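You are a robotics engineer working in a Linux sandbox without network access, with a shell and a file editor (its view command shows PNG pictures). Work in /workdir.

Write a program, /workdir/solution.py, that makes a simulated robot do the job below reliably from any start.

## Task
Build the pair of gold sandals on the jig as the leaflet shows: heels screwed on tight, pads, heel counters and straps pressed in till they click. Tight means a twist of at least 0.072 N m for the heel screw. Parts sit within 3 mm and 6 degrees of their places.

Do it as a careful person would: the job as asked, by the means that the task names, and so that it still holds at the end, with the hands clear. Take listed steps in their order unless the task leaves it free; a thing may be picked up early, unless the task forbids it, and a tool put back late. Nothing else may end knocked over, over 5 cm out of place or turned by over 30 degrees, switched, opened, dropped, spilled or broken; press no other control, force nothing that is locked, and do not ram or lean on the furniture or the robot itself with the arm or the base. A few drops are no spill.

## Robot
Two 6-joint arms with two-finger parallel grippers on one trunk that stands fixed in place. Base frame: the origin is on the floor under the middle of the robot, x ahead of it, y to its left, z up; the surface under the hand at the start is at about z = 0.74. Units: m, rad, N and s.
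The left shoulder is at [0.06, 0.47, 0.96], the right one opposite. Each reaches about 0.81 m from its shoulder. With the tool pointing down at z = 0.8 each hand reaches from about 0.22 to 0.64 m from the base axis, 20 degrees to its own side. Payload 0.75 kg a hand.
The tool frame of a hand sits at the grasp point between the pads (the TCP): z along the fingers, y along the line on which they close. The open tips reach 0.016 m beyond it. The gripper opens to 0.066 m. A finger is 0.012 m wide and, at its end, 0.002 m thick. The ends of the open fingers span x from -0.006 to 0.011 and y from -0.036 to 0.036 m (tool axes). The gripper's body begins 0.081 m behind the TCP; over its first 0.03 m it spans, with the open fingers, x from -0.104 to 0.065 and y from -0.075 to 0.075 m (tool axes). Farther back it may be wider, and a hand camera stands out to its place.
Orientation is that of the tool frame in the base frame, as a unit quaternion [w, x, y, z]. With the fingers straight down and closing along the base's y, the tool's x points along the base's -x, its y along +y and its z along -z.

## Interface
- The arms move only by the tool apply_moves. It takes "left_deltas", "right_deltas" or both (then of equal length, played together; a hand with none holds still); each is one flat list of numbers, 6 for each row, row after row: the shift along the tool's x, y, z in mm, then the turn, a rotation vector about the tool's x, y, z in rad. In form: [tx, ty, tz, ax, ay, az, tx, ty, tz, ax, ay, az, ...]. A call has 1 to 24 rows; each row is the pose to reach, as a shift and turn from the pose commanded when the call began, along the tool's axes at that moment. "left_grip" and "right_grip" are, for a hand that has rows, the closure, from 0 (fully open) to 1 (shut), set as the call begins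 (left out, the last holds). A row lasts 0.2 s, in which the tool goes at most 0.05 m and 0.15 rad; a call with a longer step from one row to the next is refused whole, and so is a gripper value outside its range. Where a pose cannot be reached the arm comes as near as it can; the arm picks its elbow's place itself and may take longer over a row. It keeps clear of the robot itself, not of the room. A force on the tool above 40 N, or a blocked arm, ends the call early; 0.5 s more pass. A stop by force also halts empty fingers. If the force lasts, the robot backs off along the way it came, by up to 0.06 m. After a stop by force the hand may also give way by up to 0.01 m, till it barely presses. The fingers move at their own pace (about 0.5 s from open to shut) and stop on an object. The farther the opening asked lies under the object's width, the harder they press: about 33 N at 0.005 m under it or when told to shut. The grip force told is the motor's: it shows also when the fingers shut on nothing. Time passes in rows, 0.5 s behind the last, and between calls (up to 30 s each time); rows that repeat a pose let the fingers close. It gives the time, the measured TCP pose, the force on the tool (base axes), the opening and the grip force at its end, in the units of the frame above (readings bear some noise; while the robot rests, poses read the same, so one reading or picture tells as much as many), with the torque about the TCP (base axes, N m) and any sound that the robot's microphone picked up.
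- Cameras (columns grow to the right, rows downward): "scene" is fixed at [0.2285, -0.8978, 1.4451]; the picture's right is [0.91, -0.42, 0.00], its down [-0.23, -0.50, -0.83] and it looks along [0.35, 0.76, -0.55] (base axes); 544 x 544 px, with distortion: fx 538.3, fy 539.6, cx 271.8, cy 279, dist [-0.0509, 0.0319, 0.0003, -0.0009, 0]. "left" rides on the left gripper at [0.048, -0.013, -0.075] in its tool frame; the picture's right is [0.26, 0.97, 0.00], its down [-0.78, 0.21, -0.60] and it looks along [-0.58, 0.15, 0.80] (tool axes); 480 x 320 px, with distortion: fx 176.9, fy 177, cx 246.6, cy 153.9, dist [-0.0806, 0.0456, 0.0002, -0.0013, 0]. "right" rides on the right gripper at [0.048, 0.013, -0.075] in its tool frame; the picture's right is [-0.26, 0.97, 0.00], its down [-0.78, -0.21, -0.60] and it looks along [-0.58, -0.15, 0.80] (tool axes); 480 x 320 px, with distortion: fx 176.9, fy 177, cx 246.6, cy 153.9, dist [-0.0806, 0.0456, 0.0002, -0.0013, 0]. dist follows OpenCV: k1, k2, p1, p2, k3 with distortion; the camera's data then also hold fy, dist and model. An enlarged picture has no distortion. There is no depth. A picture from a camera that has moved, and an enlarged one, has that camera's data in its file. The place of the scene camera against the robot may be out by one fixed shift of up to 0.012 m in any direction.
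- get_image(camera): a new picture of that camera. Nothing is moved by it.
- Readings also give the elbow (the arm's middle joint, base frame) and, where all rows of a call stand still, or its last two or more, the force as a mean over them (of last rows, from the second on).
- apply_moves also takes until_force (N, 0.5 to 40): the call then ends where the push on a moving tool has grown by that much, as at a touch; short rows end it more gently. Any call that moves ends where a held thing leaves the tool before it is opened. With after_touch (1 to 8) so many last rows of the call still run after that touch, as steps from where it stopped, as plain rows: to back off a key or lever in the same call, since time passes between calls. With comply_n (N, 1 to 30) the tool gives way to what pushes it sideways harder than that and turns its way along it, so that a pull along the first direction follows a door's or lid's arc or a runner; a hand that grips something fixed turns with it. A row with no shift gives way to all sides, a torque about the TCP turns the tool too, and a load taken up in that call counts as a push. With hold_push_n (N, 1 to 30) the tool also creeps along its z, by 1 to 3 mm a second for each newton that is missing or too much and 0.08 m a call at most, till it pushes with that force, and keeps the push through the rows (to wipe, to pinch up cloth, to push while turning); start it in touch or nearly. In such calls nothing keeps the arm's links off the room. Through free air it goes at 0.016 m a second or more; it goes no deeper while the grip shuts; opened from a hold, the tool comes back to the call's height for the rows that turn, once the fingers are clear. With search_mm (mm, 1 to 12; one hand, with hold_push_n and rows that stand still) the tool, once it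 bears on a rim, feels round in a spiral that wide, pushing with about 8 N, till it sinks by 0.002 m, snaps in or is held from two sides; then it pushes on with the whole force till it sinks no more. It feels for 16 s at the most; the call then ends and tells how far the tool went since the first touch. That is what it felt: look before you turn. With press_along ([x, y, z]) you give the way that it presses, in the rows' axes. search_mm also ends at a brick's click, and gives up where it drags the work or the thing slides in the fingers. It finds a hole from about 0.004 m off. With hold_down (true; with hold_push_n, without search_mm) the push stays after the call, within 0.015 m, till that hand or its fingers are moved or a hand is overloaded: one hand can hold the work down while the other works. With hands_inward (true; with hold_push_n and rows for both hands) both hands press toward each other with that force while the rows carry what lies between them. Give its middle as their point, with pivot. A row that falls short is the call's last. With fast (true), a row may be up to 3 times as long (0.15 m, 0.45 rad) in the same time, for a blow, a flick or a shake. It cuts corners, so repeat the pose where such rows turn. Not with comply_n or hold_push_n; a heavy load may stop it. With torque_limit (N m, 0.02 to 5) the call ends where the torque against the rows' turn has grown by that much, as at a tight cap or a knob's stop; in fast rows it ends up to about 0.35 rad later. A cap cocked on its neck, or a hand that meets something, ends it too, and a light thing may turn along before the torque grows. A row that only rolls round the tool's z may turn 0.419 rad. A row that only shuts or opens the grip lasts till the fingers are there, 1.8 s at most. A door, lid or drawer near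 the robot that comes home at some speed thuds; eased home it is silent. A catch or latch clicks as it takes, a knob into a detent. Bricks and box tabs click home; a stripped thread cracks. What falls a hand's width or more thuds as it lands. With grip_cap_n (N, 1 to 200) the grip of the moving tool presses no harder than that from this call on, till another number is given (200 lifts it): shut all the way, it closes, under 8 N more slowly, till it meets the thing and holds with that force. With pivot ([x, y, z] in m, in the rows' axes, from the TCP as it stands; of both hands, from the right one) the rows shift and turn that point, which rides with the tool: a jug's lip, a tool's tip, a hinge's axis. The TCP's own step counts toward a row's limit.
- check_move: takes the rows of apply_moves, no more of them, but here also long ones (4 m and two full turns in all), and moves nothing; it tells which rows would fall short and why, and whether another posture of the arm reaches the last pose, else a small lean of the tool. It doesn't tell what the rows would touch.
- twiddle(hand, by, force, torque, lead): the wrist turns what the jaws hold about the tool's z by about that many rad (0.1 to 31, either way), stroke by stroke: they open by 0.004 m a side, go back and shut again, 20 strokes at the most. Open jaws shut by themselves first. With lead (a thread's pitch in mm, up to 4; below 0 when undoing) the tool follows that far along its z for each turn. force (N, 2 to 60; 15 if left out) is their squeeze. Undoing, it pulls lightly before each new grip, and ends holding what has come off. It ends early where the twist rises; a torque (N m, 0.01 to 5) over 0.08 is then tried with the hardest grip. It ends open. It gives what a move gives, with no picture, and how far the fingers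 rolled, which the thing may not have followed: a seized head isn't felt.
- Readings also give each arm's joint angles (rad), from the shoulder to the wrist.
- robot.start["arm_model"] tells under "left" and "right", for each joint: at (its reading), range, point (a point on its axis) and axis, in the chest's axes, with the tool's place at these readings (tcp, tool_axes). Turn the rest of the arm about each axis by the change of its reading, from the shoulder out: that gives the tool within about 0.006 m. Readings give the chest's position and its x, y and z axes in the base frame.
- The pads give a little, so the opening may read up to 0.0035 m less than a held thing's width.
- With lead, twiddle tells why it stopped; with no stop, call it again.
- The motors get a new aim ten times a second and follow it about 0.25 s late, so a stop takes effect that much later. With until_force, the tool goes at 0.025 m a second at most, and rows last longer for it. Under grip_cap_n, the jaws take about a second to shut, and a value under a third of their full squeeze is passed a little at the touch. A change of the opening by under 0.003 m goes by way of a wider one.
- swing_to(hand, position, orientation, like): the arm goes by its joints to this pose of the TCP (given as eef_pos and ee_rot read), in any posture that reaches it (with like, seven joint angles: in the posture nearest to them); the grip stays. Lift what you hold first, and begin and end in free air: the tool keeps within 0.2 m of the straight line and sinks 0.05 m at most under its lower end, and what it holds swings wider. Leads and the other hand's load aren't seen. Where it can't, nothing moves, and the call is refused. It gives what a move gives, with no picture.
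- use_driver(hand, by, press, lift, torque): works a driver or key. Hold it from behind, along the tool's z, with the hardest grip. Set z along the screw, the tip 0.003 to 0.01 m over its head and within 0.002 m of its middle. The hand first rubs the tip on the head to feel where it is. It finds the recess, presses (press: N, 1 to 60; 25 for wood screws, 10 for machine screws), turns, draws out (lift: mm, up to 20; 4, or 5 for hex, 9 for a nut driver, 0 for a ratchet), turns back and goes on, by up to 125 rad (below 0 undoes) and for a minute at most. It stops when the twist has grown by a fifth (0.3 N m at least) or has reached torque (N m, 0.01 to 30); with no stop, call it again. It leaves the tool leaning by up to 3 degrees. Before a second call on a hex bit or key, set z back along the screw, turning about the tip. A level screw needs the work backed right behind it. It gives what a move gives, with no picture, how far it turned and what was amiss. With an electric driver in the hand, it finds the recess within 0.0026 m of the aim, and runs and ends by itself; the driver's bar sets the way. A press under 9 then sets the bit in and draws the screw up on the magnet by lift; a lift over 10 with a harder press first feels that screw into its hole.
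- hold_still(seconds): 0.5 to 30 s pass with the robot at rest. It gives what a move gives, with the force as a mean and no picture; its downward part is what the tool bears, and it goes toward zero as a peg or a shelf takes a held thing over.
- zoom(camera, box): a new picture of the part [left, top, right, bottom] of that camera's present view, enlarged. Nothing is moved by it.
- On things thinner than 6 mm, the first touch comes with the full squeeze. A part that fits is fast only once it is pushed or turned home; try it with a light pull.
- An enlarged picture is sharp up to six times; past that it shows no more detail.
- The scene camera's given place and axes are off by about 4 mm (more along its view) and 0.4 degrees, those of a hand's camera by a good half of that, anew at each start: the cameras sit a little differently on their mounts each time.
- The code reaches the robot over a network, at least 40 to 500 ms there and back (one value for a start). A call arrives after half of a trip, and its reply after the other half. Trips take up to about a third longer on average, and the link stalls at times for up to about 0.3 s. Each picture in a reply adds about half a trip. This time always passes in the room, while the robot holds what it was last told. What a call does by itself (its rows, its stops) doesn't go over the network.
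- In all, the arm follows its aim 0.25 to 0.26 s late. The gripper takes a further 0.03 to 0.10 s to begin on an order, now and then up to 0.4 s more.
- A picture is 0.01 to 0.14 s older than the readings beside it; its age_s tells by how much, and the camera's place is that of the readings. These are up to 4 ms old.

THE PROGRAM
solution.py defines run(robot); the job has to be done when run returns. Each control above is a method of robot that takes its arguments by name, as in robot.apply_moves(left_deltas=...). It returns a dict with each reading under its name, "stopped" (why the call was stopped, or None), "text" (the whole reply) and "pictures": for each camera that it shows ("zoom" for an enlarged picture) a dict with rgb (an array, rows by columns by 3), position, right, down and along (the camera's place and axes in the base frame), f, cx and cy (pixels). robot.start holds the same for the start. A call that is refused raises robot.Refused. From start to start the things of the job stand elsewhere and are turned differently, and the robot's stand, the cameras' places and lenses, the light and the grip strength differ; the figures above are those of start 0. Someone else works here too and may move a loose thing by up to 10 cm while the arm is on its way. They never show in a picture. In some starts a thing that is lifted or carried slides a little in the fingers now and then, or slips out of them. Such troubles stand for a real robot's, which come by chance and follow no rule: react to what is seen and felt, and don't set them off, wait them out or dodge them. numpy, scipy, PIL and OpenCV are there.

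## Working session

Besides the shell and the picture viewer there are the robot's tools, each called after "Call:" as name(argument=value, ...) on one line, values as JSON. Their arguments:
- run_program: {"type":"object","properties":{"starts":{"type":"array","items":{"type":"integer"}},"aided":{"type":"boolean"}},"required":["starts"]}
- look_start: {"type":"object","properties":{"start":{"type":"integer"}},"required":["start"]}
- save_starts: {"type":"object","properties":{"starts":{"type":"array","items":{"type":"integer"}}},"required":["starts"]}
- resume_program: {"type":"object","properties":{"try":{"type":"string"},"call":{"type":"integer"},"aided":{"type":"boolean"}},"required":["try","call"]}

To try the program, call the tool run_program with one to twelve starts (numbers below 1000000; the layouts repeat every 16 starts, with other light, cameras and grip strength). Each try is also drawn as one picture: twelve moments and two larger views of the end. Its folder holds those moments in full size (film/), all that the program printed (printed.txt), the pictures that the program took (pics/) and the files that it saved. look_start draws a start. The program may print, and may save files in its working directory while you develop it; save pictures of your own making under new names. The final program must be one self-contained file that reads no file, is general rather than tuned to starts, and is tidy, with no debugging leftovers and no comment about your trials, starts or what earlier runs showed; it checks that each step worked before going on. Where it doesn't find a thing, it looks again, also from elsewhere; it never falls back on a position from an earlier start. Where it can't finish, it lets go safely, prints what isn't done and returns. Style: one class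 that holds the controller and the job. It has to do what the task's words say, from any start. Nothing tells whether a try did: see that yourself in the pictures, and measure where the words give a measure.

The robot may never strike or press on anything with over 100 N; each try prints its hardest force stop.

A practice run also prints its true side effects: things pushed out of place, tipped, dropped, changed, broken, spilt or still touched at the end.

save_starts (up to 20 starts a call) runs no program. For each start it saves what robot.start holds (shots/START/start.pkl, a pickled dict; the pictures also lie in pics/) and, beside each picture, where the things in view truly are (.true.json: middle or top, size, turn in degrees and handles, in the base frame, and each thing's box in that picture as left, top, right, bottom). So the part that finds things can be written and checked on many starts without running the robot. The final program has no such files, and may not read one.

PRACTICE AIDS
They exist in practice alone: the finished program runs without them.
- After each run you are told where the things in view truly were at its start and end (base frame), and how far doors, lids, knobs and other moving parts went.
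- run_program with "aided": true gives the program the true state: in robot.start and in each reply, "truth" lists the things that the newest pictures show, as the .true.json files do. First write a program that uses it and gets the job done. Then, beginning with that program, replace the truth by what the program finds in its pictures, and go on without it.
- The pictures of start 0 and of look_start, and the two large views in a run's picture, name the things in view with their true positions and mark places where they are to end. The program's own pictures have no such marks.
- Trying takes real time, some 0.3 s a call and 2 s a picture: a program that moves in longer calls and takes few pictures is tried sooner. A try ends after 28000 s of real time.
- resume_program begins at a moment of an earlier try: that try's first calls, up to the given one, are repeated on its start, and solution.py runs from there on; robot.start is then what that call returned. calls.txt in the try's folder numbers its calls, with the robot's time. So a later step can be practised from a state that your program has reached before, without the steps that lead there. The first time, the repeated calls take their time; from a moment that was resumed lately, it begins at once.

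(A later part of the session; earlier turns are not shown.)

```bash
cd /workdir; cat src/j_core.py src/l_choose.py
```

```text
# ---------------------------------------------------------------- the controller and the job

PARKED = np.array([-0.3, -0.3, 1.6, 0, 1.75, 0])
TABLE_HEIGHT = 0.74
CRUISING = 0.08
BENCH = ((-0.205, -0.56), (0.42, 0.64))
MAT_HALF = (0.17, 0.42)
STANDS = {hand: pose(np.array([SOCKET_X, 180 * SIDE[hand], MAT_TOP]) * MM) for hand in HANDS}
STEPS = ("heel", "sole", "screw", "pad", "counter", "wide", "bow")
CLICKING = STEPS[3:]
SPECKS = {"screw": 0.004, "pad": 0.014}
# So many mishaps are borne in one step.
PATIENCE = 12
# How far a part that has not clicked may be out: level and in height (mm), in lean and in turn (degrees).
FITS = {"heel": (1.5, 1.2, 2, 2.5), "sole": (2.6, 1.5, 1.5, 2), "screw": (4, 7.5, 25, 180),
        **dict.fromkeys(CLICKING, (2.5, 5, 12, 5))}
# The point between the fingertips that goes onto a screw, and its height between strokes.
SPINDLE, OVER_HEAD = np.array([0.5, 0, 16.2]) * MM, 8 * MM
# The roll at which a stroke of the wrist begins, its longest and its shortest length (rad).
STROKE_START, LONG_STROKE, SHORT_STROKE = -1.7, 4.4, 0.85
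# A hand that leans by more than this on a screw would tip the shoe.
TIPPING_LEAN = 4.5 * DEG
# How far a screw sinks for each radian, and by how many it has to be turned till it is down.
THREAD, RUN_DOWN = 0.8 * MM / (2 * math.pi), 37.5
# Where the left camera looks on its round (x, y), and from where (azimuth, height).
TOUR = ((0, 0.28, 3.14, 1.2), (-0.1, 0.13, 2.2, 1.0), (0, 0, 2.0, 0.6), (-0.12, 0.1, 0.8, 1.1),
        (0.12, 0.3, 1.7, 1.0), (-0.08, 0.38, 0, 1.2), (0, 0.46, -1.5, 1.0), (0.2, 0.42, -2.5, 0.9),
        (0.17, 0.38, 2.6, 1.2))


def make_arm(hand):
    return Record(hand=hand, base=pose(shoulder_of(hand)), bias=np.zeros(15), sightings=[],
                  joints=None, aim=None, aim_known=False, slack=np.zeros((2, 6)),
                  gap=WIDEST, opening=WIDEST, held=None, task=None)


def make_kind(name, shape, fold, seat, lead, entry, proud=0.0, side=1, top=None):
    """A kind of part, with its grasps and the turns that leave it looking the same.

    In mm: its seat on the shoe, the point of it that goes in first, how far above the seat that
    point enters, how far above the seat the part is let go, and the height at which it is pressed.
    """
    grasps, lead = grasps_for(skinned(shape), pinches(name.split()[-1], side)), np.array(lead) * MM
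    return Record(name=name, shape=shape, grasps=grasps, presses=pokes(top) if top else grasps[central(grasps, lead)],
                  turns=np.array([pose(turn=EZ * angle) for angle in around(fold)]),
                  seat=pose(np.array(seat) * MM), lead=lead, entry=entry * MM, proud=proud * MM)


def make_kinds():
    kinds = [make_kind("heel", heel_shape(), 1, (0, 0, 0), (0, 0, 0), 5.8),
             make_kind("screw", screw_shape(), 48, (0, 0, SEAT_TOP + RUN_DOWN * THREAD / MM), (0, 0, -15), 10.2, 3.2),
             make_kind("pad", pad_shape(), 24, (0, 0, SEAT_TOP + 0.6), (0, 0, 0), 3.5, top=5.4),
             make_kind("counter", counter_shape(), 1, (0, 0, SEAT_TOP), (7, 0, -6), 6.4),
             make_kind("wide", strap_shape("wide"), 2, (124, 0, 8.3), (0, 0, -6), 6.4, top=41.6),
             make_kind("bow", strap_shape("bow"), 2, (168, 0, TOE_TOP), (0, 0, -6), 6.4, top=34.5)]
    kinds += [make_kind(hand + " sole", sole_shape(SIDE[hand]), 1, (0, 0, 0), (14, 0, HEEL_TOP), 5, 0, SIDE[hand])
              for hand in HANDS]
    return {kind.name: kind for kind in kinds}


def rolled(arm):
    """How far the last joint is commanded to be turned, clockwise as seen from the hand."""
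    return -SIDE[arm.hand] * arm.aim[5]


def idle(arm):
    return arm.held is None and arm.task is None


def dropped(arm):
    """Whether the fingers have shut on the place of what they held."""
    return arm.held is not None and arm.gap < 0.8 * MM


def middle_of(part):
    return apply(world(part), part.shape.middle)


def resting(part):
    """A part's pose, raised where it was measured to be sunk into the bench."""
    return shifted(world(part), np.clip(sunk(part) + MM, 0, 3.5 * MM) * EZ)


class Cobbler:
    """Builds the pair of sandals."""

    def __init__(self, robot):
        self.robot = robot
        self.troubles = (RuntimeError, ValueError, IndexError, cv2.error, robot.Refused)
        self.arms = {hand: make_arm(hand) for hand in HANDS}
        self.kinds = make_kinds()
        self.table = node(np.eye(4), shape=table_shape())
        self.board = node(np.eye(4), shape=board_shape())
        self.jig = node(np.eye(4), shape=jig_shape())
        self.driver = node(pose((0.102, -0.378, 0.015), -86.5 * DEG * EY), shape=driver_shape())
        self.leaflet = node(pose((0.18, 0, 0), EY * LEAFLET_LEAN), shape=leaflet_shape(300))
        self.fixed = [self.table, self.board, self.jig, self.driver, self.leaflet]
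        self.limbs = Record(fingers=[finger_shape(side) for side in (1, -1)], palm=palm_shape(),
                            lens=lens_shape(), link=link_shape())
        self.parts = []
        for hand in HANDS:
            self.add_part(hand + " sole", STANDS[hand])
            self.add_part("pad", pose(np.array([-125, 285 * SIDE[hand], 17.7]) * MM))
        self.shoes = {side: {} for side in HANDS}
        self.clicks, self.searches, self.shaken = 0, 0, False
        self.note(robot.start)
        for arm in self.arms.values():
            arm.aim = arm.joints + lag(arm.hand, arm.joints)[0]

    def add_part(self, name, frame):
        """Take note of a part that has been found, for the first time or again."""
        kind = self.kinds[name]
        part = next((part for part in self.parts if part.lost and part.kind is kind), None)
        if part is None:
            part = node(frame, shape=kind.shape, kind=kind, fast=False, missed=[], turned=0.0)
            self.parts.append(part)
        part.local, part.parent, part.lost, part.in_doubt = frame, None, False, False
        return part

    def bodies(self, *but):
        """All things whose places are known, but for some and what rides on them."""
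        but += tuple(part for part in self.parts if part.lost)
        return [body for body in self.fixed + self.parts if not any(among(frame, but) for frame in lineage(body))]

    def known(self, *but):
        return self.bodies(*self.fixed, *but)

    def other(self, arm):
        return self.arms[OTHER[arm.hand]]

    # ------------------------------------------------------------ moving

    def note(self, reply):
        """Take in the readings of a reply."""
        for arm in self.arms.values():
            arm.joints, arm.gap = read_joints(arm.hand, reply), reply[arm.hand + "_finger_gap"]
            if arm.held is not None:
                arm.held.parent.local = tool_at(arm, arm.joints)
        heard = " ".join(line for line in reply["text"].splitlines() if line.startswith("heard"))
        for sound in re.findall("snap|pop", heard):
            self.hear(sound == "snap")
        return reply

    def hear(self, click):
        """A part has clicked in, or popped out again: of those that can have, the nearest to a hand."""
        tips = np.array([apply(tool_at(arm, arm.joints), TIP) for arm in self.arms.values()])
        parts = [part for part in self.known() if part.kind.name in CLICKING and part.fast != click
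                 and abs(middle_of(part)[1]) < SOCKET_Y * MM + 0.015]
        if parts:
            min(parts, key=lambda part: room(level(tips, 0), [part], 1.0)).fast = click
        self.clicks += click

    def send(self, arm, aims, gap=None):
        """Command a run of joint angles, one for each row."""
        poses = [forward(arm.hand, arm.aim)]
        for before, aim in zip([arm.aim] + list(aims), aims):
            shift, turn = apart(forward(arm.hand, aim), poses[-1])
            cuts = int(max(shift / 0.047, turn / 0.142)) + 1
            poses += [forward(arm.hand, joints) for joints in np.linspace(before, aim, cuts + 1)[1:]]
        for first in range(0, len(poses) - 1, 24):
            self.play(arm, inv(poses[first]) @ poses[first + 1:first + 25], gap)
        arm.aim = aims[-1]

    def play(self, arm, rows, gap=None):
        """One call of rows, each a pose as seen from the one commanded now."""
        order = {arm.hand + "_deltas": [float(v) for row in rows for v in (*row[:3, 3] / MM, *rotvec(row))]}
        if gap is not None:
            order[arm.hand + "_grip"] = float(np.clip(1 - gap / WIDEST, 0, 1))
        reply = self.note(self.robot.apply_moves(**order))
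        if reply["stopped"] or "out of reach" in reply["text"]:
            arm.aim, arm.aim_known = arm.joints, False
            raise RuntimeError(reply["stopped"] or "the %s arm fell short" % arm.hand)
        if any(map(dropped, self.arms.values())):
            raise RuntimeError("a part has slipped out of the fingers")

    def roll(self, arm, by):
        """Turn the last joint alone, clockwise as seen from the hand."""
        self.play(arm, [pose(turn=EZ * angle) for angle in np.linspace(0, by, int(abs(by) / 0.41) + 2)[1:]])
        arm.aim = arm.aim - SIDE[arm.hand] * by * np.eye(6)[5]

    def swing(self, arm, joints):
        """Go by the joints through free air. This also makes the commanded pose known again."""
        aim = joints + lag(arm.hand, joints)[0]
        tool = shifted(forward(arm.hand, aim), shoulder_of(arm.hand))
        x, y, z, w = Rotation.from_matrix(tool[:3, :3]).as_quat().tolist()
        self.note(self.robot.swing_to(hand=arm.hand, position=tool[:3, 3].tolist(),
                                      orientation=[w, x, y, z], like=np.insert(aim, 2, 0).tolist()))
        arm.aim, arm.aim_known = aim, True

    def follow(self, arm, path, pace, gap=None, force=None, point=None):
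        """Take the joints along a path, leading each by its sag and friction; pace is m a row.

        With a force, the tool bears on a point with it all the while.
        """
        path = np.vstack([arm.joints, path])
        tools = [forward(arm.hand, joints) for joints in path]
        strides = np.array([apart(a, b) for a, b in zip(tools, tools[1:])]) / (pace, min(8 * pace, 0.125))
        gone = np.r_[0, np.cumsum(strides.max(1) + 1e-9)]
        speeds = np.r_[0.5, np.ones(int(gone[-1])), 0.5, 0.25] if gone[-1] > 1 else np.ones(1)
        marks = np.r_[0, np.cumsum(speeds)] * gone[-1] / speeds.sum()
        rows = np.array([np.interp(marks, gone, column) for column in path.T]).T
        aims, way = [], np.zeros(6)
        for before, joints in zip(rows, rows[1:]):
            way = np.clip(way + (joints - before) / 0.0006, -1, 1)
            sag, friction = lag(arm.hand, joints)
            middle = joints + sag + arm.slack.mean(0) + (0 if force is None else leaning(arm, joints, force, point))
            aims.append(middle + way * (friction + (arm.slack[1] - arm.slack[0]) / 2))
        self.send(arm, aims + [aims[-1], middle], gap)
        short, run = path[-1] - arm.joints, rows[-1] - rows[max(len(rows) - 4, 0)]
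        if np.abs(short).max() < 0.03 and arm.aim_known and arm.joints[2] > STEADY_ELBOW and force is None:
            for k, sign in enumerate((-1, 1)):
                arm.slack[k] += 0.35 * np.clip(short, -0.008, 0.008) * (way == sign) * (run * sign > 0.008)

    def line(self, arm, start, goal):
        """Joints along the straight line between two tool poses."""
        step = offset(goal, start)
        count = int(np.linalg.norm(step * (1, 1, 1, 0.2, 0.2, 0.2)) / 0.008) + 2
        return joints_for(arm, np.array([nudged(start, step * k) for k in np.linspace(0, 1, count)]))

    def glide(self, arm, goal, pace=0.01, gap=None):
        self.follow(arm, self.line(arm, tool_at(arm, arm.joints), goal)[1:], pace, gap)

    def settle(self, arm, goal, within, point=TIP, tries=12):
        """Correct the tool till a point of it is within so many mm (level, height) of its goal.

        The joints stick and slip, so those that are nearly right are left alone, and each try asks less.
        """
        for done in range(tries):
            wrong = self.miss(arm, goal, point)[:3] / MM
            if np.all((np.hypot(*wrong[:2]), abs(wrong[2])) < np.multiply(within, 1 + 0.13 * done)):
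                return
            if np.abs(wrong).max() > 4:
                self.glide(arm, goal, 0.004)
            else:
                change = small_move(arm, self.miss(arm, goal, point), point)
                self.follow(arm, [arm.joints + change * (np.abs(change) > FINEST_STEP)], 0.004)

    def nudge(self, arm, step, point):
        self.send(arm, [arm.aim + small_move(arm, step, point)])

    def miss(self, arm, goal, point):
        """The step that would take a point of the tool, and its axes, to their goal."""
        return offset(goal @ pose(point), tool_at(arm, arm.joints) @ pose(point))

    def grip(self, arm, gap):
        self.send(arm, [arm.aim] * (3 if gap else 5), gap)

    def push(self, arm, force, point):
        """Lean down on a point of the work with so many newtons."""
        lead = leaning(arm, arm.joints, -force * EZ, point)
        sag, friction = lag(arm.hand, arm.joints)
        aim = arm.joints + sag + arm.slack.mean(0) + lead + np.clip(3 * lead, -0.7 * friction, 0.7 * friction)
        self.send(arm, list(np.linspace(arm.aim, aim, 3)[1:]))

    def creep(self, arm, goal, point, gate, depth):
        """Lower the tool to a goal in small steps, keeping a point of it over its place.

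        It slows down at the height of the gate, where the fit begins, and ends at the given
        height, at a click, or where it sinks no more. Gives the height that is left.
        """
        sag, friction = lag(arm.hand, arm.joints)
        way = joints_for(arm, shifted(tool_at(arm, arm.joints), -2 * MM * EZ)) - arm.joints
        lead = np.clip(way / 0.001, -1, 1) * 0.8 * (friction + (arm.slack[1] - arm.slack[0]) / 2)
        self.send(arm, list(np.linspace(arm.aim, arm.joints + sag + arm.slack.mean(0) + lead, 4)[1:]))
        clicks, stalled, most = self.clicks, 0.0, np.repeat([1.5 * MM, 0.01], 3)
        for _ in range(45):
            wrong = self.miss(arm, goal, point)
            height = -wrong[2]
            if height < depth or self.clicks > clicks or stalled > (4.5 if height < gate + 2 * MM else 10) * MM:
                break
            step = np.clip(0.7 * wrong, -most, most) * (0.3 if height < gate - 1.5 * MM else 1)
            step[2] = -np.clip(0.3 * abs(height - gate), 0.8 * MM, 2.5 * MM)
            if 0 < height - gate < 2.5 * MM and np.hypot(*wrong[:2]) > 0.55 * MM:
                step[2] = -0.25 * MM
            self.nudge(arm, step, point)
            gained = height + self.miss(arm, goal, point)[2]
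            stalled = max(stalled - step[2] - gained, 0) * (0.6 if gained > 0.5 * MM else 1)
        return height

    def clearance(self, arm, balls, enough):
        """The least room that balls on an arm have from things, from the other arm and from the trunk."""
        other = self.other(arm)
        return np.array([room(balls, self.bodies(arm.held), enough).min(),
                         between(balls, arm_balls(other, other.joints)).min(), off_trunk(arm, balls).min()])

    def raised(self, arm, joints, height):
        """The joints with the tool lifted to a height, and drawn in where the arm is stretched."""
        tool = tool_at(arm, joints)
        rise = max(height - tool[2, 3], 0)
        inward = unit((arm.base[:3, 3] - tool[:3, 3]) * (1, 1, 0))
        options = joints_for(arm, np.array([shifted(tool, rise * (EZ + k * inward)) for k in (0, 0.3, 0.7)]))
        return np.clip(options[np.argmax(np.minimum(leeway(options), 0.05))], JOINT_LOW - 0.1, JOINT_HIGH + 0.1)

    def route(self, arm, goal):
        """The lowest clear path of joints to the goal, or None. Only its ends dip among the parts."""
        ends = np.array([arm_balls(arm, joints) for joints in (arm.joints, goal)])
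        wanted = np.clip(self.clearance(arm, ends, 0.025) - 3 * MM, (-np.inf, 0.015, -0.03), (0.02, 0.035, 0))
        for detour, height in itertools.product((0, 0.35, 0.7, 1), (0, 0.11, 0.15, 0.2, 0.28)):
            corners = [arm.joints, self.raised(arm, arm.joints, height), self.raised(arm, goal, height), goal]
            if detour:
                corners[2:2] = [c + detour * (PARKED - c) * (1, 1, 1, 1, 1, 0) for c in corners[1:3]]
            path = np.vstack([np.linspace(a, b, 2 + int(np.abs((b - a) * (5, 5, 4, 2, 2, 1)).max() / 0.15))[1:]
                              for a, b in zip(corners, corners[1:])])
            balls = np.array([arm_balls(arm, joints) for joints in path])
            away = np.linalg.norm(balls[:, None, 0, :2] - ends[:, 0, :2], axis=-1)
            floor = np.minimum((lowest(ends) - 0.012 + 0.7 * away).min(1), CRUISING)
            if np.all(lowest(balls) > floor) and np.all(self.clearance(arm, balls, 0.025) > wanted):
                return path
        return None

    def travel(self, arm, goal, gap=None):
        """Go through free air to a tool pose; an idle other arm makes way if it has to."""
        path = self.route(arm, joints_for(arm, goal))
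        if path is None and idle(self.other(arm)):
            self.park(self.other(arm))
            path = self.route(arm, joints_for(arm, goal))
        if path is None:
            raise RuntimeError("no clear way for the %s arm" % arm.hand)
        self.follow(arm, path, 0.04 if arm.held is None else 0.025, gap)

    def park(self, arm):
        path = self.route(arm, PARKED) if np.abs(arm.joints - PARKED).max() > 0.05 else None
        if path is not None:
            self.follow(arm, path, 0.04)

    def approach(self, arm, before, goal, gap=None):
        """Travel to a pose from which the tool will go on to a goal; an idle other arm keeps away."""
        other = self.other(arm)
        balls = np.array([arm_balls(arm, joints_for(arm, tool)) for tool in (before, goal)])
        if idle(other) and between(balls, arm_balls(other, other.joints)).min() < 0.045:
            self.park(other)
        self.travel(arm, before, gap)

    def back_off(self, arm, distance=0.045):
        """Draw the open fingers out along their length."""
        path = self.line(arm, tool_at(arm, arm.joints), tool_at(arm, arm.joints) @ pose(-distance * EZ))
        self.follow(arm, path[1:3], 0.004)
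        self.follow(arm, path[3:], 0.015)

    # ------------------------------------------------------------ planning

    def goal_costs(self, arm, part, grasps, goal):
        """For each grasp, the cost of putting the part in with it, and the part's best pose for that."""
        frames = shifted(goal, (part.kind.proud + (len(grasps) == 1) * 2 * MM) * EZ) @ part.kind.turns
        if len(frames) > 2:
            best = np.argmin(strain(arm, frames[:, None] @ grasps.tool)
                             + 0.08 * np.abs(joints_for(arm, frames[:, None] @ grasps.tool)[..., 5]), 0)
            turned = holds(part.kind.turns[best] @ grasps.tool, grasps.width, grasps.opening, grasps.cost)
            cost = effort(arm, turned, frames[:1], self.bodies(part))[0]
        else:
            cost = effort(arm, grasps, frames, self.bodies(part))
            best, cost = cost.argmin(0), cost.min(0)
        return cost, goal @ part.kind.turns[best]

    def plan(self, part, goal):
        """The cheapest run of grasps, passed from hand to hand, that takes a part to its goal.

        Gives its cost and, for each grasp, the arm, the grasp and where the part is when taken.
        Where there is none, the cost is infinite and the run merely picks the part up.
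        """
        grasps, bodies, holder = part.kind.grasps, self.bodies(part), self.holder(part)
        riders = [other for other in self.known() if other.parent is part]
        if holder is not None:
            grasps = np.concatenate([self.present_grasp(holder), grasps]).view(np.recarray)
        own = grasps.cost + sum(1.5 * alike(grasps, tool) for tool in part.missed)
        ends, picks, pool = {}, {}, assorted(grasps, own, 160, 0.55)
        for hand, arm in self.arms.items():
            ends[hand], picks[hand] = self.goal_costs(arm, part, grasps, goal)[0], own + np.inf
            if holder is None:
                picks[hand] = own + effort(arm, grasps, resting(part)[None], bodies + riders)[0]
            elif holder is arm:
                picks[hand][0], ends[hand][0] = 0, self.goal_costs(arm, part, grasps[:1], goal)[0][0]
            for cost, count in ((picks[hand] + ends[hand], 1), (picks[hand], 16), (own + ends[hand], 24)):
                pool += assorted(grasps, cost, count, 0.4)
        pool, queue, seen, order = np.unique(pool), [], set(), itertools.count()

        def consider(cost, run):
            hand, k, _ = run[-1]
            least = cost + min(ends[hand][k], PASS_COST + 1 + min(ends[OTHER[hand]].min(), PASS_COST + 1))
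            if least < np.inf and (hand, k) not in seen:
                heapq.heappush(queue, (least, next(order), cost, run))

        for hand, k in itertools.product(HANDS, pool):
            consider(picks[hand][k], [(hand, k, world(part))])
        hand = min(HANDS, key=lambda hand: picks[hand].min())
        best = (np.inf, [(hand, picks[hand].argmin(), world(part))] if picks[hand].min() < np.inf else [])
        while queue and queue[0][0] < best[0] - 0.5:
            cost, run = heapq.heappop(queue)[2:]
            hand, k, frame = run[-1]
            if (hand, k) in seen:
                continue
            if frame is None:
                giver, given = self.arms[OTHER[hand]], grasps[[run[-2][1]]]
                more, frame = meeting(giver, given, self.arms[hand], grasps[[k]], bodies)
                consider(cost + more, run[:-1] + [(hand, k, frame)])
                continue
            seen.add((hand, k))
            if cost + ends[hand][k] < best[0]:
                best = (cost + ends[hand][k], run)
            for j, more in zip(pool, jostling(grasps[[k]], grasps[pool], own[pool])):
                consider(cost + PASS_COST + more, run + [(OTHER[hand], j, None)])
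        return best[0], [(self.arms[hand], grasps[[k]], frame) for hand, k, frame in best[1]]

    def holder(self, part):
        return next((arm for arm in self.arms.values() if arm.held is part), None)

    def present_grasp(self, arm):
        return holds([inv(arm.held.local)], [arm.gap], [arm.opening], [0.0])

    def seat(self, step, side):
        """Where the part of a step belongs, going by the parts under it as they were measured."""
        shoe, frame = self.shoes[side], pose(np.array([SOCKET_X, SIDE[side] * SOCKET_Y, JIG_TOP]) * MM)
        if step == "sole" and "screw" not in shoe:
            dowel = self.kinds[side + " sole"].lead
            return shifted(frame, (apply(world(shoe["heel"]), dowel) - apply(frame, dowel)) * (1, 1, 0))
        return frame if step in ("heel", "sole") else world(shoe["sole"]) @ self.kinds[step].seat

    def spare(self, step):
        """The parts for a step that are not in a shoe, the left before the right."""
        used = [part for shoe in self.shoes.values() for part in shoe.values()]
        return sorted((part for part in self.known() if part.kind.name.endswith(step) and not among(part, used)),
                      key=lambda part: (part.kind.name, -middle_of(part)[1]))

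    def choose(self, step, sides):
        """Of the shoes that still need this step, the one to do first and the loose part for it."""
        parts = self.spare(step)
        if len(parts) < len(sides):
            raise RuntimeError("a part is missing: " + step)
        best = (np.inf, [(sides[0], parts[0], 0.0, [])])
        for order in (parts, parts[::-1])[:len(sides) // 2 * (1 if step == "sole" else 2)]:
            if best[0] > 2 * PASS_COST:
                jobs = [(side, part, *self.plan(part, self.seat(step, side))) for side, part in zip(sides, order)]
                best = min(best, (sum(min(job[2], 99) for job in jobs), jobs), key=lambda pair: pair[0])
        # A part in the hand goes first, then one that an arm has to carry across the other shoe.
        return max(best[1], key=lambda job: (self.holder(job[1]) is not None, bool(job[3]),
                                             bool(job[3]) and job[3][-1][0].hand != job[0]))[:2]
```

```bash
cd /workdir; cat src/f_plan.py; cat src/c_models.py
```

```text
from c_models import *  # DEV
from e_arm import *  # DEV


# ---------------------------------------------------------------- room to move

TIP = np.array([3.0, 0, 16.2]) * MM


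def finger_balls():
    balls, z = [], 15.0
    while z > -75:
        x0, x1, inner, outer = (np.interp(-z, -FINGER[:, 0], column) for column in FINGER.T[1:])
        radius = (outer - inner) / 2
        across = np.linspace(x0 + 0.8 * radius, x1 - 0.8 * radius, round((x1 - x0) / radius / 1.5))
        balls += [(x, inner + radius, z, radius) for x in across]
        z -= 1.3 * radius
    return np.array(balls) * MM


FINGER_BALLS = finger_balls()
PALM_BALLS = MM * np.array([(0, y, -106, 27) for y in (-50, -17, 17, 50)]
                           + [(-45, 0, -106, 27), (-80, 0, -106, 28), (54, 13, -87, 20), (54, -13, -87, 20),
                              (0, 0, -140, 42), (0, 0, -175, 42), (0, 0, -205, 45)])
SHUT_BALLS = np.vstack([FINGER_BALLS, FINGER_BALLS * (1, -1, 1, 1), PALM_BALLS])
SPARSE = np.flatnonzero((np.arange(len(SHUT_BALLS)) % 2 == 0) | (SHUT_BALLS[:, 3] > 8 * MM))
PARTING = np.outer(np.repeat([0.5, -0.5, 0], [len(FINGER_BALLS)] * 2 + [len(PALM_BALLS)]), (0, 1, 0, 0))


def hand_balls(gap):
    """Balls (x, y, z, radius) that fill the gripper at an opening, or at each of many, in tool axes."""
    return SHUT_BALLS + np.multiply.outer(gap, PARTING)


def carried(frames, balls):
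    """Balls moved into one frame or into each of many."""
    centres = balls[..., :3] @ np.swapaxes(frames[..., :3, :3], -1, -2) + frames[..., None, :3, 3]
    return np.concatenate([centres, np.broadcast_to(balls[..., 3:], centres.shape[:-1] + (1,))], -1)


def link_balls(arm, joints):
    """Balls that fill the arm from the shoulder to the wrist."""
    points = apply(shifted(arm.base, arm.bias[12:]), chain(arm.hand, joints + arm.bias[:6])[2])
    return level(np.vstack([np.linspace(points[0], points[2], 5), np.linspace(points[2], points[3], 8)]), 0.045)


def arm_balls(arm, joints):
    """Balls that fill the gripper, what that holds and the arm."""
    balls = hand_balls(arm.gap)
    if arm.held is not None:
        balls = np.vstack([balls, carried(arm.held.local, arm.held.shape.balls)])
    if arm.task == "turning":
        balls = np.vstack([balls] + [carried(pose(turn=EZ * angle), PALM_BALLS[5:6]) for angle in around(12)])
    return np.vstack([carried(tool_at(arm, joints), balls), link_balls(arm, joints)])


def lowest(balls):
    return (balls[..., 2] - balls[..., 3]).min(-1)


def off_trunk(arm, balls):
    """The spare room between the robot's trunk and the gripper, which is the first of these balls."""
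    return (balls[..., 0] - balls[..., 3])[..., :len(SHUT_BALLS)].min(-1) - arm.base[0, 3] - 0.115


def skinned(shape):
    """The shape with points on its skin, so that distances to it are exact."""
    shape.tree = cKDTree(scatter(shape, int(shape.area.sum() / MM ** 2))[0])
    shape.boxes = np.array([(shape.points.min(0), shape.points.max(0))])
    shape.balls = level(scatter(shape, int(shape.area.sum() / (9 * MM) ** 2) + 10)[0], 2 * MM)
    return shape


def room(balls, bodies, enough):
    """The least distance from each set of balls to the bodies, up to what is enough."""
    flat = balls.reshape(-1, 4)
    least = np.full(len(flat), enough)
    for body in bodies if len(flat) else ():
        centres, boxes = apply(inv(world(body)), flat[:, :3]).T, body.shape.boxes[..., None]
        whole = np.maximum(boxes[:, 0].min(0) - centres, centres - boxes[:, 1].max(0))
        near = np.flatnonzero(whole.max(0) - flat[:, 3] < least)
        centres = centres[:, near]
        if body.shape.tree is not None:
            distance = body.shape.tree.query(centres.T, eps=0.03)[0]
        else:
            beyond = np.maximum(boxes[:, 0] - centres, centres - boxes[:, 1])
            distance = (np.linalg.norm(np.maximum(beyond, 0), axis=1) + np.minimum(beyond.max(1), 0)).min(0)
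        least[near] = np.minimum(least[near], distance - flat[near, 3])
    return least.reshape(balls.shape[:-1]).min(-1, initial=enough)


def between(balls, others, smallest=4 * MM):
    """The least distance from each set of balls to some other balls."""
    others = others[others[:, 3] > smallest]
    square = (np.sum(balls[..., :3] ** 2, -1)[..., None] + np.sum(others[:, :3] ** 2, 1)
              - 2 * balls[..., :3] @ others[:, :3].T)
    return (np.sqrt(np.abs(square)) - others[:, 3] - balls[..., 3:]).min((-1, -2))


# ---------------------------------------------------------------- ways to hold the parts

def around(count):
    return np.arange(count) * 2 * math.pi / count


def heading(angle):
    return np.array([math.cos(angle), math.sin(angle), 0])


def facing(z, y):
    """Axes with the given z, and y as near to the given one as can be."""
    x = unit(np.cross(y, z))
    return np.stack([x, np.cross(z, x), np.broadcast_to(z, x.shape)], -1)


def attitudes(fold):
    """Turns spread evenly over all that a part can have."""
    k = np.arange(36) + 0.5
    height, angle = 1 - k / 18, k * 2.399963
    radius = np.sqrt(1 - height ** 2)
    axes = facing(np.c_[radius * np.cos(angle), radius * np.sin(angle), height], EY + 0.01 * EX)
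    return np.vstack([axes @ rot(EZ * roll / fold) for roll in around(max(8 // fold, 1))])


ALL_TURNS = np.array([pose(turn=turn) for turn in attitudes(1)])
HAND_TO_HAND = 8 * MM
PASS_COST, LAST_RESORT = 2.0, 6.0


def pinch(middle, line, width, opening, past, cost=0.0, aside=(0,)):
    """Fingers closing along a line on a spot of a part (mm). They reach past the spot by so much,
    which may lie aside of their middle."""
    return [Record(middle=np.array(middle) * MM, line=line, width=width * MM, cost=cost + 0.2 * abs(shift),
                   opening=min(opening * MM, WIDEST), spot=TIP + np.array([shift, 0, -past]) * MM)
            for shift in aside]


def skewed(middle, line, axis, width, depth, spare, past, cost, angles):
    """Pinches across a width that are turned about an axis, so that they hold by its corners."""
    found = []
    for angle in sorted({sign * a * DEG for a in angles for sign in (1, -1)}):
        span = width * math.cos(angle) + depth * abs(math.sin(angle))
        found += pinch(middle, rot(axis * angle) @ line, span, span + spare, past, cost + 2 * abs(angle))
    return found


def pinches(kind, side=1):
    """All the ways in which a kind of part can be pinched."""
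    found = []
    if kind == "heel":
        for angle, (z, radius, cost) in itertools.product(around(16)[:8], ((39, 23.4, 0), (15, 18.4, 0.3))):
            width = radius * (1 + math.cos(max(0.558 - min(angle, math.pi - angle), 0)))
            found += pinch(z * EZ - heading(angle) * (radius - width / 2) * np.sign(math.cos(angle)),
                           heading(angle), width, width + 20, 6, cost + 0.4 * abs(math.cos(angle)))
    elif kind == "sole":
        edges, under = sole_profile()
        for x, turn, cost, angles in ((67, 0.03, 0, [0]), (45, 0.1, 1, [0]), (25, 0, 2.5, [0, 10])):
            found += skewed((x, side * edges(x).mean(), under(x) + 4), heading(90 * DEG + side * turn), EZ,
                            np.ptp(edges(x)), 30, 20, 8, cost, angles)
    elif kind == "screw":
        for angle in around(24)[:12]:
            found += pinch(2 * EZ, heading(angle), 9, 22, 3) + pinch(2 * EZ, heading(angle), 9, 17, 2, 0.2, (-2.7, 2.7))
        for angle in around(8)[:4]:
            found += pinch(-11 * EZ, heading(angle), 4.8, 14, 3, 0.5)
    elif kind == "pad":
        for angle in around(24)[:12]:
            found += pinch(3.2 * EZ, heading(angle), 29, 42, 2)
            found += pinch(3.2 * EZ, heading(angle), 29, 42, 1.5, 0, (-4, 4))
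    elif kind == "counter":
        found += pinch((-1, 0, 16), EY, 53.6, 66, 5)
        for angle in (-0.2, 0.2):
            found += pinch((-1, 0, 14), heading(90 * DEG + angle), 54.2, 66, 5, 0.3)
        for along, below in itertools.product((-0.9, -0.7, -0.5, -0.25, 0, 0.25, 0.5, 0.7, 0.9), (False, True)):
            up = abs(7 / counter_wall(along, 1.0)[2] - (not below))
            point = counter_wall(along, up)
            normal = unit(np.cross(counter_wall(along + 0.01, up) - point, counter_wall(along, up + 0.01) - point))
            found += pinch(point - 1.7 * normal, normal, 3.6, 15, 4, 0.7)
    else:
        if kind == "bow":
            found += skewed(8 * EZ, EY, EZ, 56.4, 9, 20, 4, 0, (0, 10))
            found += pinch(9 * EZ, EY, 56.4, 66, 1, 0, (-3.5, 3.5))
            found += skewed(28.1 * EZ, EZ, EY, 13, 2, 9, 2, 0.6, (0, 15))
        along, thick = ([0.66, 0.75, 0.85], 5) if kind == "bow" else ([0, 0.25, 0.5, 0.65, 0.8], 4)
        for point, normal, half in zip(*arch(kind, np.unique(np.outer(along, (1, -1))))):
            found += pinch(point - thick / 2 * normal, normal, thick, 15, 4, 0.5)
            for edge in (half - 2, 2 - half):
                found += pinch(point - thick / 2 * normal + edge * EX, normal, thick, 11.5, 2, 0.9)
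            found += skewed(point - 1.6 * normal, EX, np.cross(normal, EX), 2 * half, 3.2, 9, 4,
                            abs(point[1]) / 50, (0, 16, 26, 31, 36) if abs(point[1]) > 24 else (0,))
    return found


def holds(tools, widths, openings, costs):
    """A set of grasps: tool poses in the part's axes."""
    return np.rec.fromarrays([tools, widths, openings, costs], dtype=[
        ("tool", float, (4, 4)), ("width", float), ("opening", float), ("cost", float)])


def hands_on(grasps, gaps, back=0.0):
    """The gripper's balls for each grasp, in the part's axes."""
    return carried(grasps.tool @ pose(-back * EZ), hand_balls(gaps))


def grasps_for(shape, ways):
    """All grasps of a part that its own shape leaves room for."""
    part, found = [node(np.eye(4), shape=shape)], []
    for way in ways:
        first = unit(np.cross(way.line, EZ if abs(way.line[2]) < 0.9 else EY))
        axes = [facing(rot(way.line * angle) @ first, sign * way.line) for angle in around(32) for sign in (1, -1)]
        grasps = holds([pose(way.middle - turn @ way.spot, turn) for turn in axes],
                       *np.outer((way.width, way.opening, way.cost), np.ones(len(axes))))
        grasps = grasps[room(hands_on(grasps, grasps.width + 2 * MM), part, MM) > 0.2 * MM]
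        for back in (0, 0.01, 0.02, 0.035):
            grasps = grasps[room(hands_on(grasps, grasps.opening, back), part, 2 * MM) > 1.5 * MM]
        found.append(grasps)
    return np.concatenate(found).view(np.recarray)


def central(grasps, lead):
    """Which grasps hold a part over the middle of what goes into the shoe."""
    return np.linalg.norm((grasps.tool @ np.r_[TIP - 4 * MM * EZ, 1])[:, :2] - lead[:2], axis=1) < 10 * MM


def pokes(top):
    """Grasps that put the shut fingertips on the top of a part, so many mm over its origin."""
    turns = [rot(EZ * angle) @ DOWN @ rot(EY * lean * DEG) for angle in around(16) for lean in range(-56, 57, 8)]
    tools = [pose(top * MM * EZ - turn @ (TIP - np.clip(30 * turn[2, 0], -5, 5) * MM * EX), turn) for turn in turns]
    return holds(tools, *np.zeros((2, len(tools))), [0.2 + 1.5 * abs(turn[1, 2]) for turn in turns])


def strain(arm, tools):
    """A cost for holding the tool at these poses; infinite where the arm can't."""
    joints = joints_for(arm, tools)
    spare, stretch = leeway(joints), np.maximum(STEADY_ELBOW - joints[..., 2], 0)
    lean = np.arccos(np.clip(-tools[..., 2, 2], -1, 1))
    return 0.8 * lean ** 2 + 12 * np.maximum(0.3 - spare, 0) ** 2 + 4 * stretch ** 2 + overdrawn(spare, 0.03)


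def overdrawn(spare, margin):
    """The cost of going into a safety margin, or beyond it."""
    return np.where(spare > -margin, LAST_RESORT * (spare < 0) * (0.5 - spare / margin), np.inf)


def effort(arm, grasps, frames, bodies):
    """For each pose of a part and each grasp, the cost of having the hand on it there."""
    tools = frames[:, None] @ grasps.tool
    cost = np.max([strain(arm, way) for way in (tools, tools @ pose(-0.04 * EZ), pose(0.02 * EZ) @ tools)], 0)
    cost += 0.08 * np.abs(joints_for(arm, tools)[..., 5])
    for row, frame in zip(cost, frames):
        able = np.flatnonzero(row < np.inf)
        for some in np.array_split(able, len(able) // 200 + 1):
            balls = [carried(frame, hands_on(grasps[some], grasps.opening[some], back)) for back in (0, 0.015, 0.04)]
            clear = np.min([room(b + (0, 0, 0, 0.15) * b, bodies, 6 * MM) for b in balls], 0)
            row[some] += 1.5 * (1 - clear / (6 * MM)) ** 2 + overdrawn(clear - 0.4 * MM, 1.6 * MM)
            row[some[off_trunk(arm, np.array(balls)).min(0) < 0]] = np.inf
    return cost


def assorted(grasps, cost, count, within=0.35):
    """The numbers of the cheapest grasps that are unlike each other."""
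    cost, found = cost.copy(), []
    while len(found) < count and cost.min() < np.inf:
        found.append(np.argmin(cost))
        cost[alike(grasps, grasps.tool[found[-1]], within)] = np.inf
    return found


def alike(grasps, tool, within=0.35):
    return (np.abs(grasps.tool - tool) * (1, 1, 1, 25)).max((1, 2)) < within


def jostling(given, grasps, cost):
    """Costs of grasps, raised by how near each comes to a hand that holds the part already."""
    cost = np.where(grasps.tool[:, :3, 2] @ given.tool[0, :3, 2] < 0.5, cost, np.inf)
    able = np.flatnonzero(cost < np.inf)
    there = (hands_on(given, given.opening)[0, SPARSE] * (1, 1, 1, 1.3)).astype(np.float32)
    for some in np.array_split(able, len(able) // 100 + 1):
        balls = hands_on(grasps[some], grasps.opening[some])[:, SPARSE] * (1, 1, 1, 1.3)
        clear = between(balls.astype(np.float32), there, 0) / HAND_TO_HAND
        cost[some] += np.where(clear > 1, 2 * np.maximum(1 - clear / 3, 0), np.inf)
    return cost


def meeting(giver, given, taker, taken, bodies):
    """The best pose of a part for passing it from one hand's grasp to the other's, and its cost."""
    middle = (giver.base[1, 3] + taker.base[1, 3]) / 2
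    places = np.array(list(itertools.product((-0.08, 0.02), middle + np.linspace(-0.18, 0.18, 5), (0.14, 0.19))))
    frames = np.tile(ALL_TURNS, (len(places), 1, 1))
    frames[:, :3, 3] = np.repeat(places, len(ALL_TURNS), 0)
    cost = 3 * frames[:, 2, 3] + 0.25 * (np.abs(frames[:, 1, 3]) < 0.14)
    for arm, grasp in ((giver, given), (taker, taken)):
        for back in (0, 0.05):
            cost = cost + 0.15 * strain(arm, frames @ grasp.tool[0] @ pose(-back * EZ))
            frames, cost = frames[cost < np.inf], cost[cost < np.inf]
        spare = off_trunk(arm, carried(frames @ grasp.tool[0] @ pose(-0.055 * EZ), PALM_BALLS))
        frames, cost = frames[spare > 0], cost[spare > 0]
    hands = np.vstack([hands_on(grasp, grasp.opening)[0] for grasp in (given, taken)])
    for k in np.argsort(cost)[:20]:
        balls = carried(frames[k], hands)
        links = [link_balls(arm, joints_for(arm, frames[k] @ grasp.tool[0]))
                 for arm, grasp in ((giver, given), (taker, taken))]
        if lowest(balls) > 0.06 and between(*links) > 0.04 and room(balls, bodies, 0.02) > 0.01:
            return cost[k], frames[k]
    return np.inf, None
from b_mesh import *  # DEV


# ---------------------------------------------------------------- the kit's shapes (mm)
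# The world frame lies on the table under the middle of the board: x towards the toes, z up.

MAT_TOP, JIG_TOP, SOCKET_TOP = 9.0, 17.0, 22.8
SOCKET_X, SOCKET_Y = -76.0, 55.0
HEEL_TOP, SEAT_TOP, TOE_TOP = 45.0, 53.0, 8.0
SOLE_HOLES = {"screw": (0, 0), "dowel": (14, 0), "counter": (7, 20.5), "wide": (124, 30.5),
              "bow": (168, 24.5)}


def table_shape():
    """The bench, with the wall behind it and the space that belongs to the next work place."""
    return mesh(box((-200, -570, -30), (500, 1500, 0), TABLE), box((480, -570, 0), (500, 1500, 800), ANY),
                box((290, 555, 0), (480, 1500, 130), ANY))


def board_shape():
    pieces = [slab(rounded(0, 0, 339.4, 839.2, 0, 1), 0, MAT_TOP, BROWN, MAT)]
    holders = [(-30, 375, 18, 67, -30, 24.5)]
    for side in (1, -1):
        holders += [(120, side * 285, 18, 67, 120, 24.5), (40, side * 285, 18, 79, 40, 30.5),
                    (-49, side * 285, 46, 59, -35, 20.5)]
        pieces.append(slab(rounded(-76, side * 180, 28.5, 27.5, 2, 3), MAT_TOP, 54, BROWN, WOOD))
        pieces.append(slab(circle(-125, side * 285, 9.8), MAT_TOP, 17, BROWN, WOOD))
    for x, y, length, width, hole_x, hole_y in holders:
        pieces.append(slab(rounded(x, y, length, width, 3.4), MAT_TOP, 16.85, BROWN, WOOD))
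        pieces += [hole(hole_x, y + side * hole_y, 16.9, 2.85) for side in (1, -1)]
    return mesh(*pieces)


def jig_shape():
    rings = [level(rounded(15, 0, 270 - 2 * inset, 216 - 2 * inset, 2.5 - inset, 3), z)
             for inset, z in ((0, MAT_TOP), (0, 15), (0.6, 16.4), (2, JIG_TOP))]
    pieces = [loft(rings, JIG, crease=80)]
    spokes = circle(0, 0, 1, 32)
    square = spokes / np.abs(spokes).max(1)[:, None] * 26.8
    pocket = np.minimum(spokes * 18.65, (16.1, np.inf))
    for side in (1, -1):
        middle = (SOCKET_X, side * SOCKET_Y)
        rings = [level(square + middle, JIG_TOP), level(square + middle, SOCKET_TOP),
                 level(pocket + middle, SOCKET_TOP), level(pocket + middle, JIG_TOP)]
        pieces.append(loft(rings, [ANY, WHITE, ANY], (None, None)))
        pieces += [turned(70, side * y, [(3.3, JIG_TOP), (3.3, 21.6), (2.6, 23.4), (1.3, 24.5)],
                          WHITE, 12, 80) for y in (14.2, 95.8)]
    return mesh(*pieces)


def sole_profile():
    """The sole's inner edge, outer edge and underside along its length, from the screw hole."""
    length = np.array([0, 1, 4, 10, 20, 35, 50, 65, 80, 95, 110, 125, 140, 155, 170, 185, 200, 215,
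                       228, 236, 239.3, 240])
    inner = [-1.2, -6.3, -14.1, -20, -24.8, -26.8, -26.35, -25.2, -20.3, -18.25, -23.2, -31.1, -35.75,
             -37, -35.7, -34.15, -30.8, -26.1, -23.3, -17.8, -14, -12]
    outer = [1.2, 6.3, 14.1, 20, 24.8, 26.8, 26.35, 26.6, 28.3, 30.3, 31.9, 33.9, 35.7, 37, 35.7,
             34.15, 30.8, 22.4, 10, -0.9, -7.4, -9.1]
    edges = CubicSpline(np.arccos(1 - length / 120), np.c_[inner, outer])
    under = PchipInterpolator(np.array([0, 50, 60, 75, 90, 105, 120, 135, 150, 240]) - 29,
                              [45, 45, 44.4, 38, 27.2, 15.3, 5.4, 0.3, 0, 0])
    return lambda x: edges(np.arccos(1 - (x + 29) / 120)), under


def sole_shape(side):
    edges, under = sole_profile()
    x = np.r_[0.15, 1.2, 3.3, 6.5, 11, 17, 24, 32, np.arange(42, 213, 8.5), 220, 227, 232, 236, 238.5,
              239.8] - 29
    rim = np.r_[np.c_[x, edges(x)[:, 0]], np.c_[x, edges(x)[:, 1]][::-1]]
    inward = unit(unit(np.roll(rim, -1, 0) - rim) + unit(rim - np.roll(rim, 1, 0))) @ [[0, 1], [-1, 0]]
    welt = np.interp(rim[:, 0] + 29, [0, 10, 30, 200, 230, 240], [0.2, 2.8, 3.7, 5.4, 0.5, 0.1])
    rings = []
    for inset, z in ((0.8, 0), (0, 6.6), (welt[:, None], 8)):
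        ring = rim + inward * inset
        rings.append(level(ring * (1, side), under(ring[:, 0]) + z))
    holes = {(x, sign * y) for x, y in SOLE_HOLES.values() for sign in (1, -1)}
    return mesh(loft(rings, GOLD, (GOLD, CREAM), 85),
                *(hole(x, y, float(under(x)) + 8, 2.56) for x, y in sorted(holes)))


def heel_shape():
    angle = np.linspace(0.558, 2 * math.pi - 0.558, 30)
    spokes = np.c_[np.cos(angle), np.sin(angle)]
    profile = ((18, 0), (18, 4.1), (17.75, 11), (18.4, 18), (20.35, 25), (21.85, 32), (22.95, 39),
               (24, HEEL_TOP))
    body = loft([level(spokes * r, z) for r, z in profile], [WOOD] + [GOLD] * 6, (TAN, TAN), 50)
    dowel = turned(14, 0, [(2.45, HEEL_TOP), (2.45, 48.4), (1.45, 50)], STEEL, 12, 70)
    return mesh(body, dowel, hole(0, 0, HEEL_TOP, 2.6))


def screw_shape():
    profile = [(1.7, -15), (2.4, -14), (2.4, 0), (4.5, 0), (4.5, 2.8), (3.6, 4)]
    return mesh(turned(0, 0, profile, STEEL, 16, 70))


def pad_shape():
    return mesh(turned(0, 0, [(14.5, 0), (14.5, 5.4)], WHITE, 32))


def pegs(x, y):
    profile = [(1.45, -6.4), (2.38, -4.8), (2.38, 0), (3.83, 0), (3.83, 4.55)]
    return [turned(x, side * y, profile, BRASS, 12, 60) for side in (1, -1)]


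def mirrored(values, knots=None):
    """An even spline over -1..1 through values given from the middle outwards."""
    knots = np.linspace(0, 1, len(values)) if knots is None else np.array(knots)
    return CubicSpline(np.r_[-knots[:0:-1], knots], np.r_[values[:0:-1], values])


def counter_wall(along, up):
    """A point on the counter's outside: along runs -1..1 round the heel, up runs 0..1."""
    top = mirrored([42, 40, 35, 29.4, 24.5, 16.3], [0, 0.25, 0.5, 0.7, 0.85, 1])(along)
    radius = mirrored([27.4, 26.1, 25.25, 27], [0, 0.4, 0.75, 1])(along) + 6 * up * (1 - up) + 0.7 * up
    angle = math.pi + along * 117.4 * DEG
    return np.stack([radius * np.cos(angle), radius * np.sin(angle), top * up], -1)


def counter_shape():
    outside = counter_wall(np.linspace(-1, 1, 25)[:, None], np.linspace(0, 1, 5))
    inside = outside - 3.05 * unit(outside * (1, 1, 0))
    wall = loft(np.hstack([outside, inside[:, ::-1]]), [[GOLD] * 5 + [TAN] * 4 + [GOLD]], (GOLD, GOLD))
    return mesh(wall, *pegs(*SOLE_HOLES["counter"]))


ARCHES = {"wide": ([40.56, 41.06, 40.98, 39.42, 37.0, 34.94, 34.09], [11.06, 10.35, 8.3, 6.62]),
          "bow": ([24.7, 25.3, 26.65, 28.0, 28.7, 28.5, 28.0], [7.0, 6.77, 5.59, 4.14])}


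def arch(kind, along):
    """Points on a strap's outside from foot (-1) to foot (1), their normals, and its half width."""
    radii, widths = (mirrored(values) for values in ARCHES[kind])
    angle = along * math.pi / 2
    spoke = np.outer(np.sin(angle), EY) + np.outer(np.cos(angle), EZ)
    radius, slope = radii(along)[:, None], radii(along, 1)[:, None] * 2 / math.pi
    return spoke * radius + EZ, unit(spoke * radius - np.cross(spoke, EX) * slope), widths(along)


def strap_shape(kind):
    outside, normal, width = arch(kind, np.linspace(-1, 1, 25))
    inside, half = outside - 3.2 * normal, np.outer(width, EX)
    rings = np.stack([outside + half, outside - half, inside - half, inside + half], 1)
    pieces = [loft(rings, [[GOLD, GOLD, TAN, GOLD]], (GOLD, GOLD))] + pegs(0, SOLE_HOLES[kind][1])
    if kind == "bow":
        u, v = circle(0, 0, 1, 12).T
        loop = ((2.5, 3.1, 1.0, 29.6), (7, 6.1, 3.3, 29), (12, 8.7, 4.4, 28.3), (17, 10.55, 4.4, 27.6),
                (21.5, 10.4, 2.6, 26.65), (23, 7.55, 1.5, 26))
        pieces += [loft([np.c_[u * wide, side * y * (1 - 0.04 * u * u), z + v * thick]
                         for y, wide, thick, z in loop], PINK, crease=85) for side in (1, -1)]
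        knot = ((-3.5, 0.7), (-1.9, 1), (1.9, 1), (3.5, 0.7))
        pieces.append(loft([np.c_[u * 5.1 * size, y + 0 * u, 29.6 + v * 4.9 * size] for y, size in knot],
                           PINK, crease=85))
    return mesh(*pieces)


# Along a finger, from its tip: z, least and greatest x, inner and outer face beyond the opening.
FINGER = np.array([(16.2, -2.2, 8.2, 0, 2.5), (-17.6, -13, 14.7, 3, 15.5), (-36, -19, 21, 4.3, 23),
                   (-42, -21, 27, 4.8, 27), (-50, -23, 30, 5.5, 29), (-57, -20, 25, 6, 29),
                   (-81, -20, 25, 6, 29)])


def finger_shape(side, sections=FINGER, caps=None):
    rings = [level([(x0, side * inner), (x1, side * inner), (x1, side * outer), (x0, side * outer)], z)
             for z, x0, x1, inner, outer in sections]
    return mesh(loft(rings, BLACK, caps))


def palm_shape():
    return mesh(box((-22, -70, -125), (25, 70, -83), BLACK), box((-104, -21, -125), (-22, 21, -83), BLACK),
                box((-30, -30, -215), (30, 30, -125), BLACK))


def lens_shape():
    return mesh(box((-14, -14, -28), (14, 14, -1), BLACK))


def link_shape():
    return mesh(box((-25, -25, -20), (25, 25, 320), BLACK))


def driver_shape():
    """The screwdriver, from its tip."""
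    profile = ((0.9, 0), (2.8, 3), (3, 16), (3, 102.5), (10.2, 104), (12.9, 107), (12.5, 125.5), (16.4, 155),
               (16.3, 187), (15.8, 198), (9.3, 204))
    return mesh(turned(0, 0, profile, [BLACK, BLACK, STEEL, RED, RED, RED, BLACK, BLACK, RED, RED], 16, 70))


LEAFLET_LEAN = 27 * DEG


def leaflet_shape(half):
    """The leaflet and its prop, from the middle of its lower edge: z runs up the sheet."""
    return mesh(box((0, -half, 0), (4, half, 300), ANY), box((4, 60 - half, 80), (80, half - 60, 200), ANY))
```

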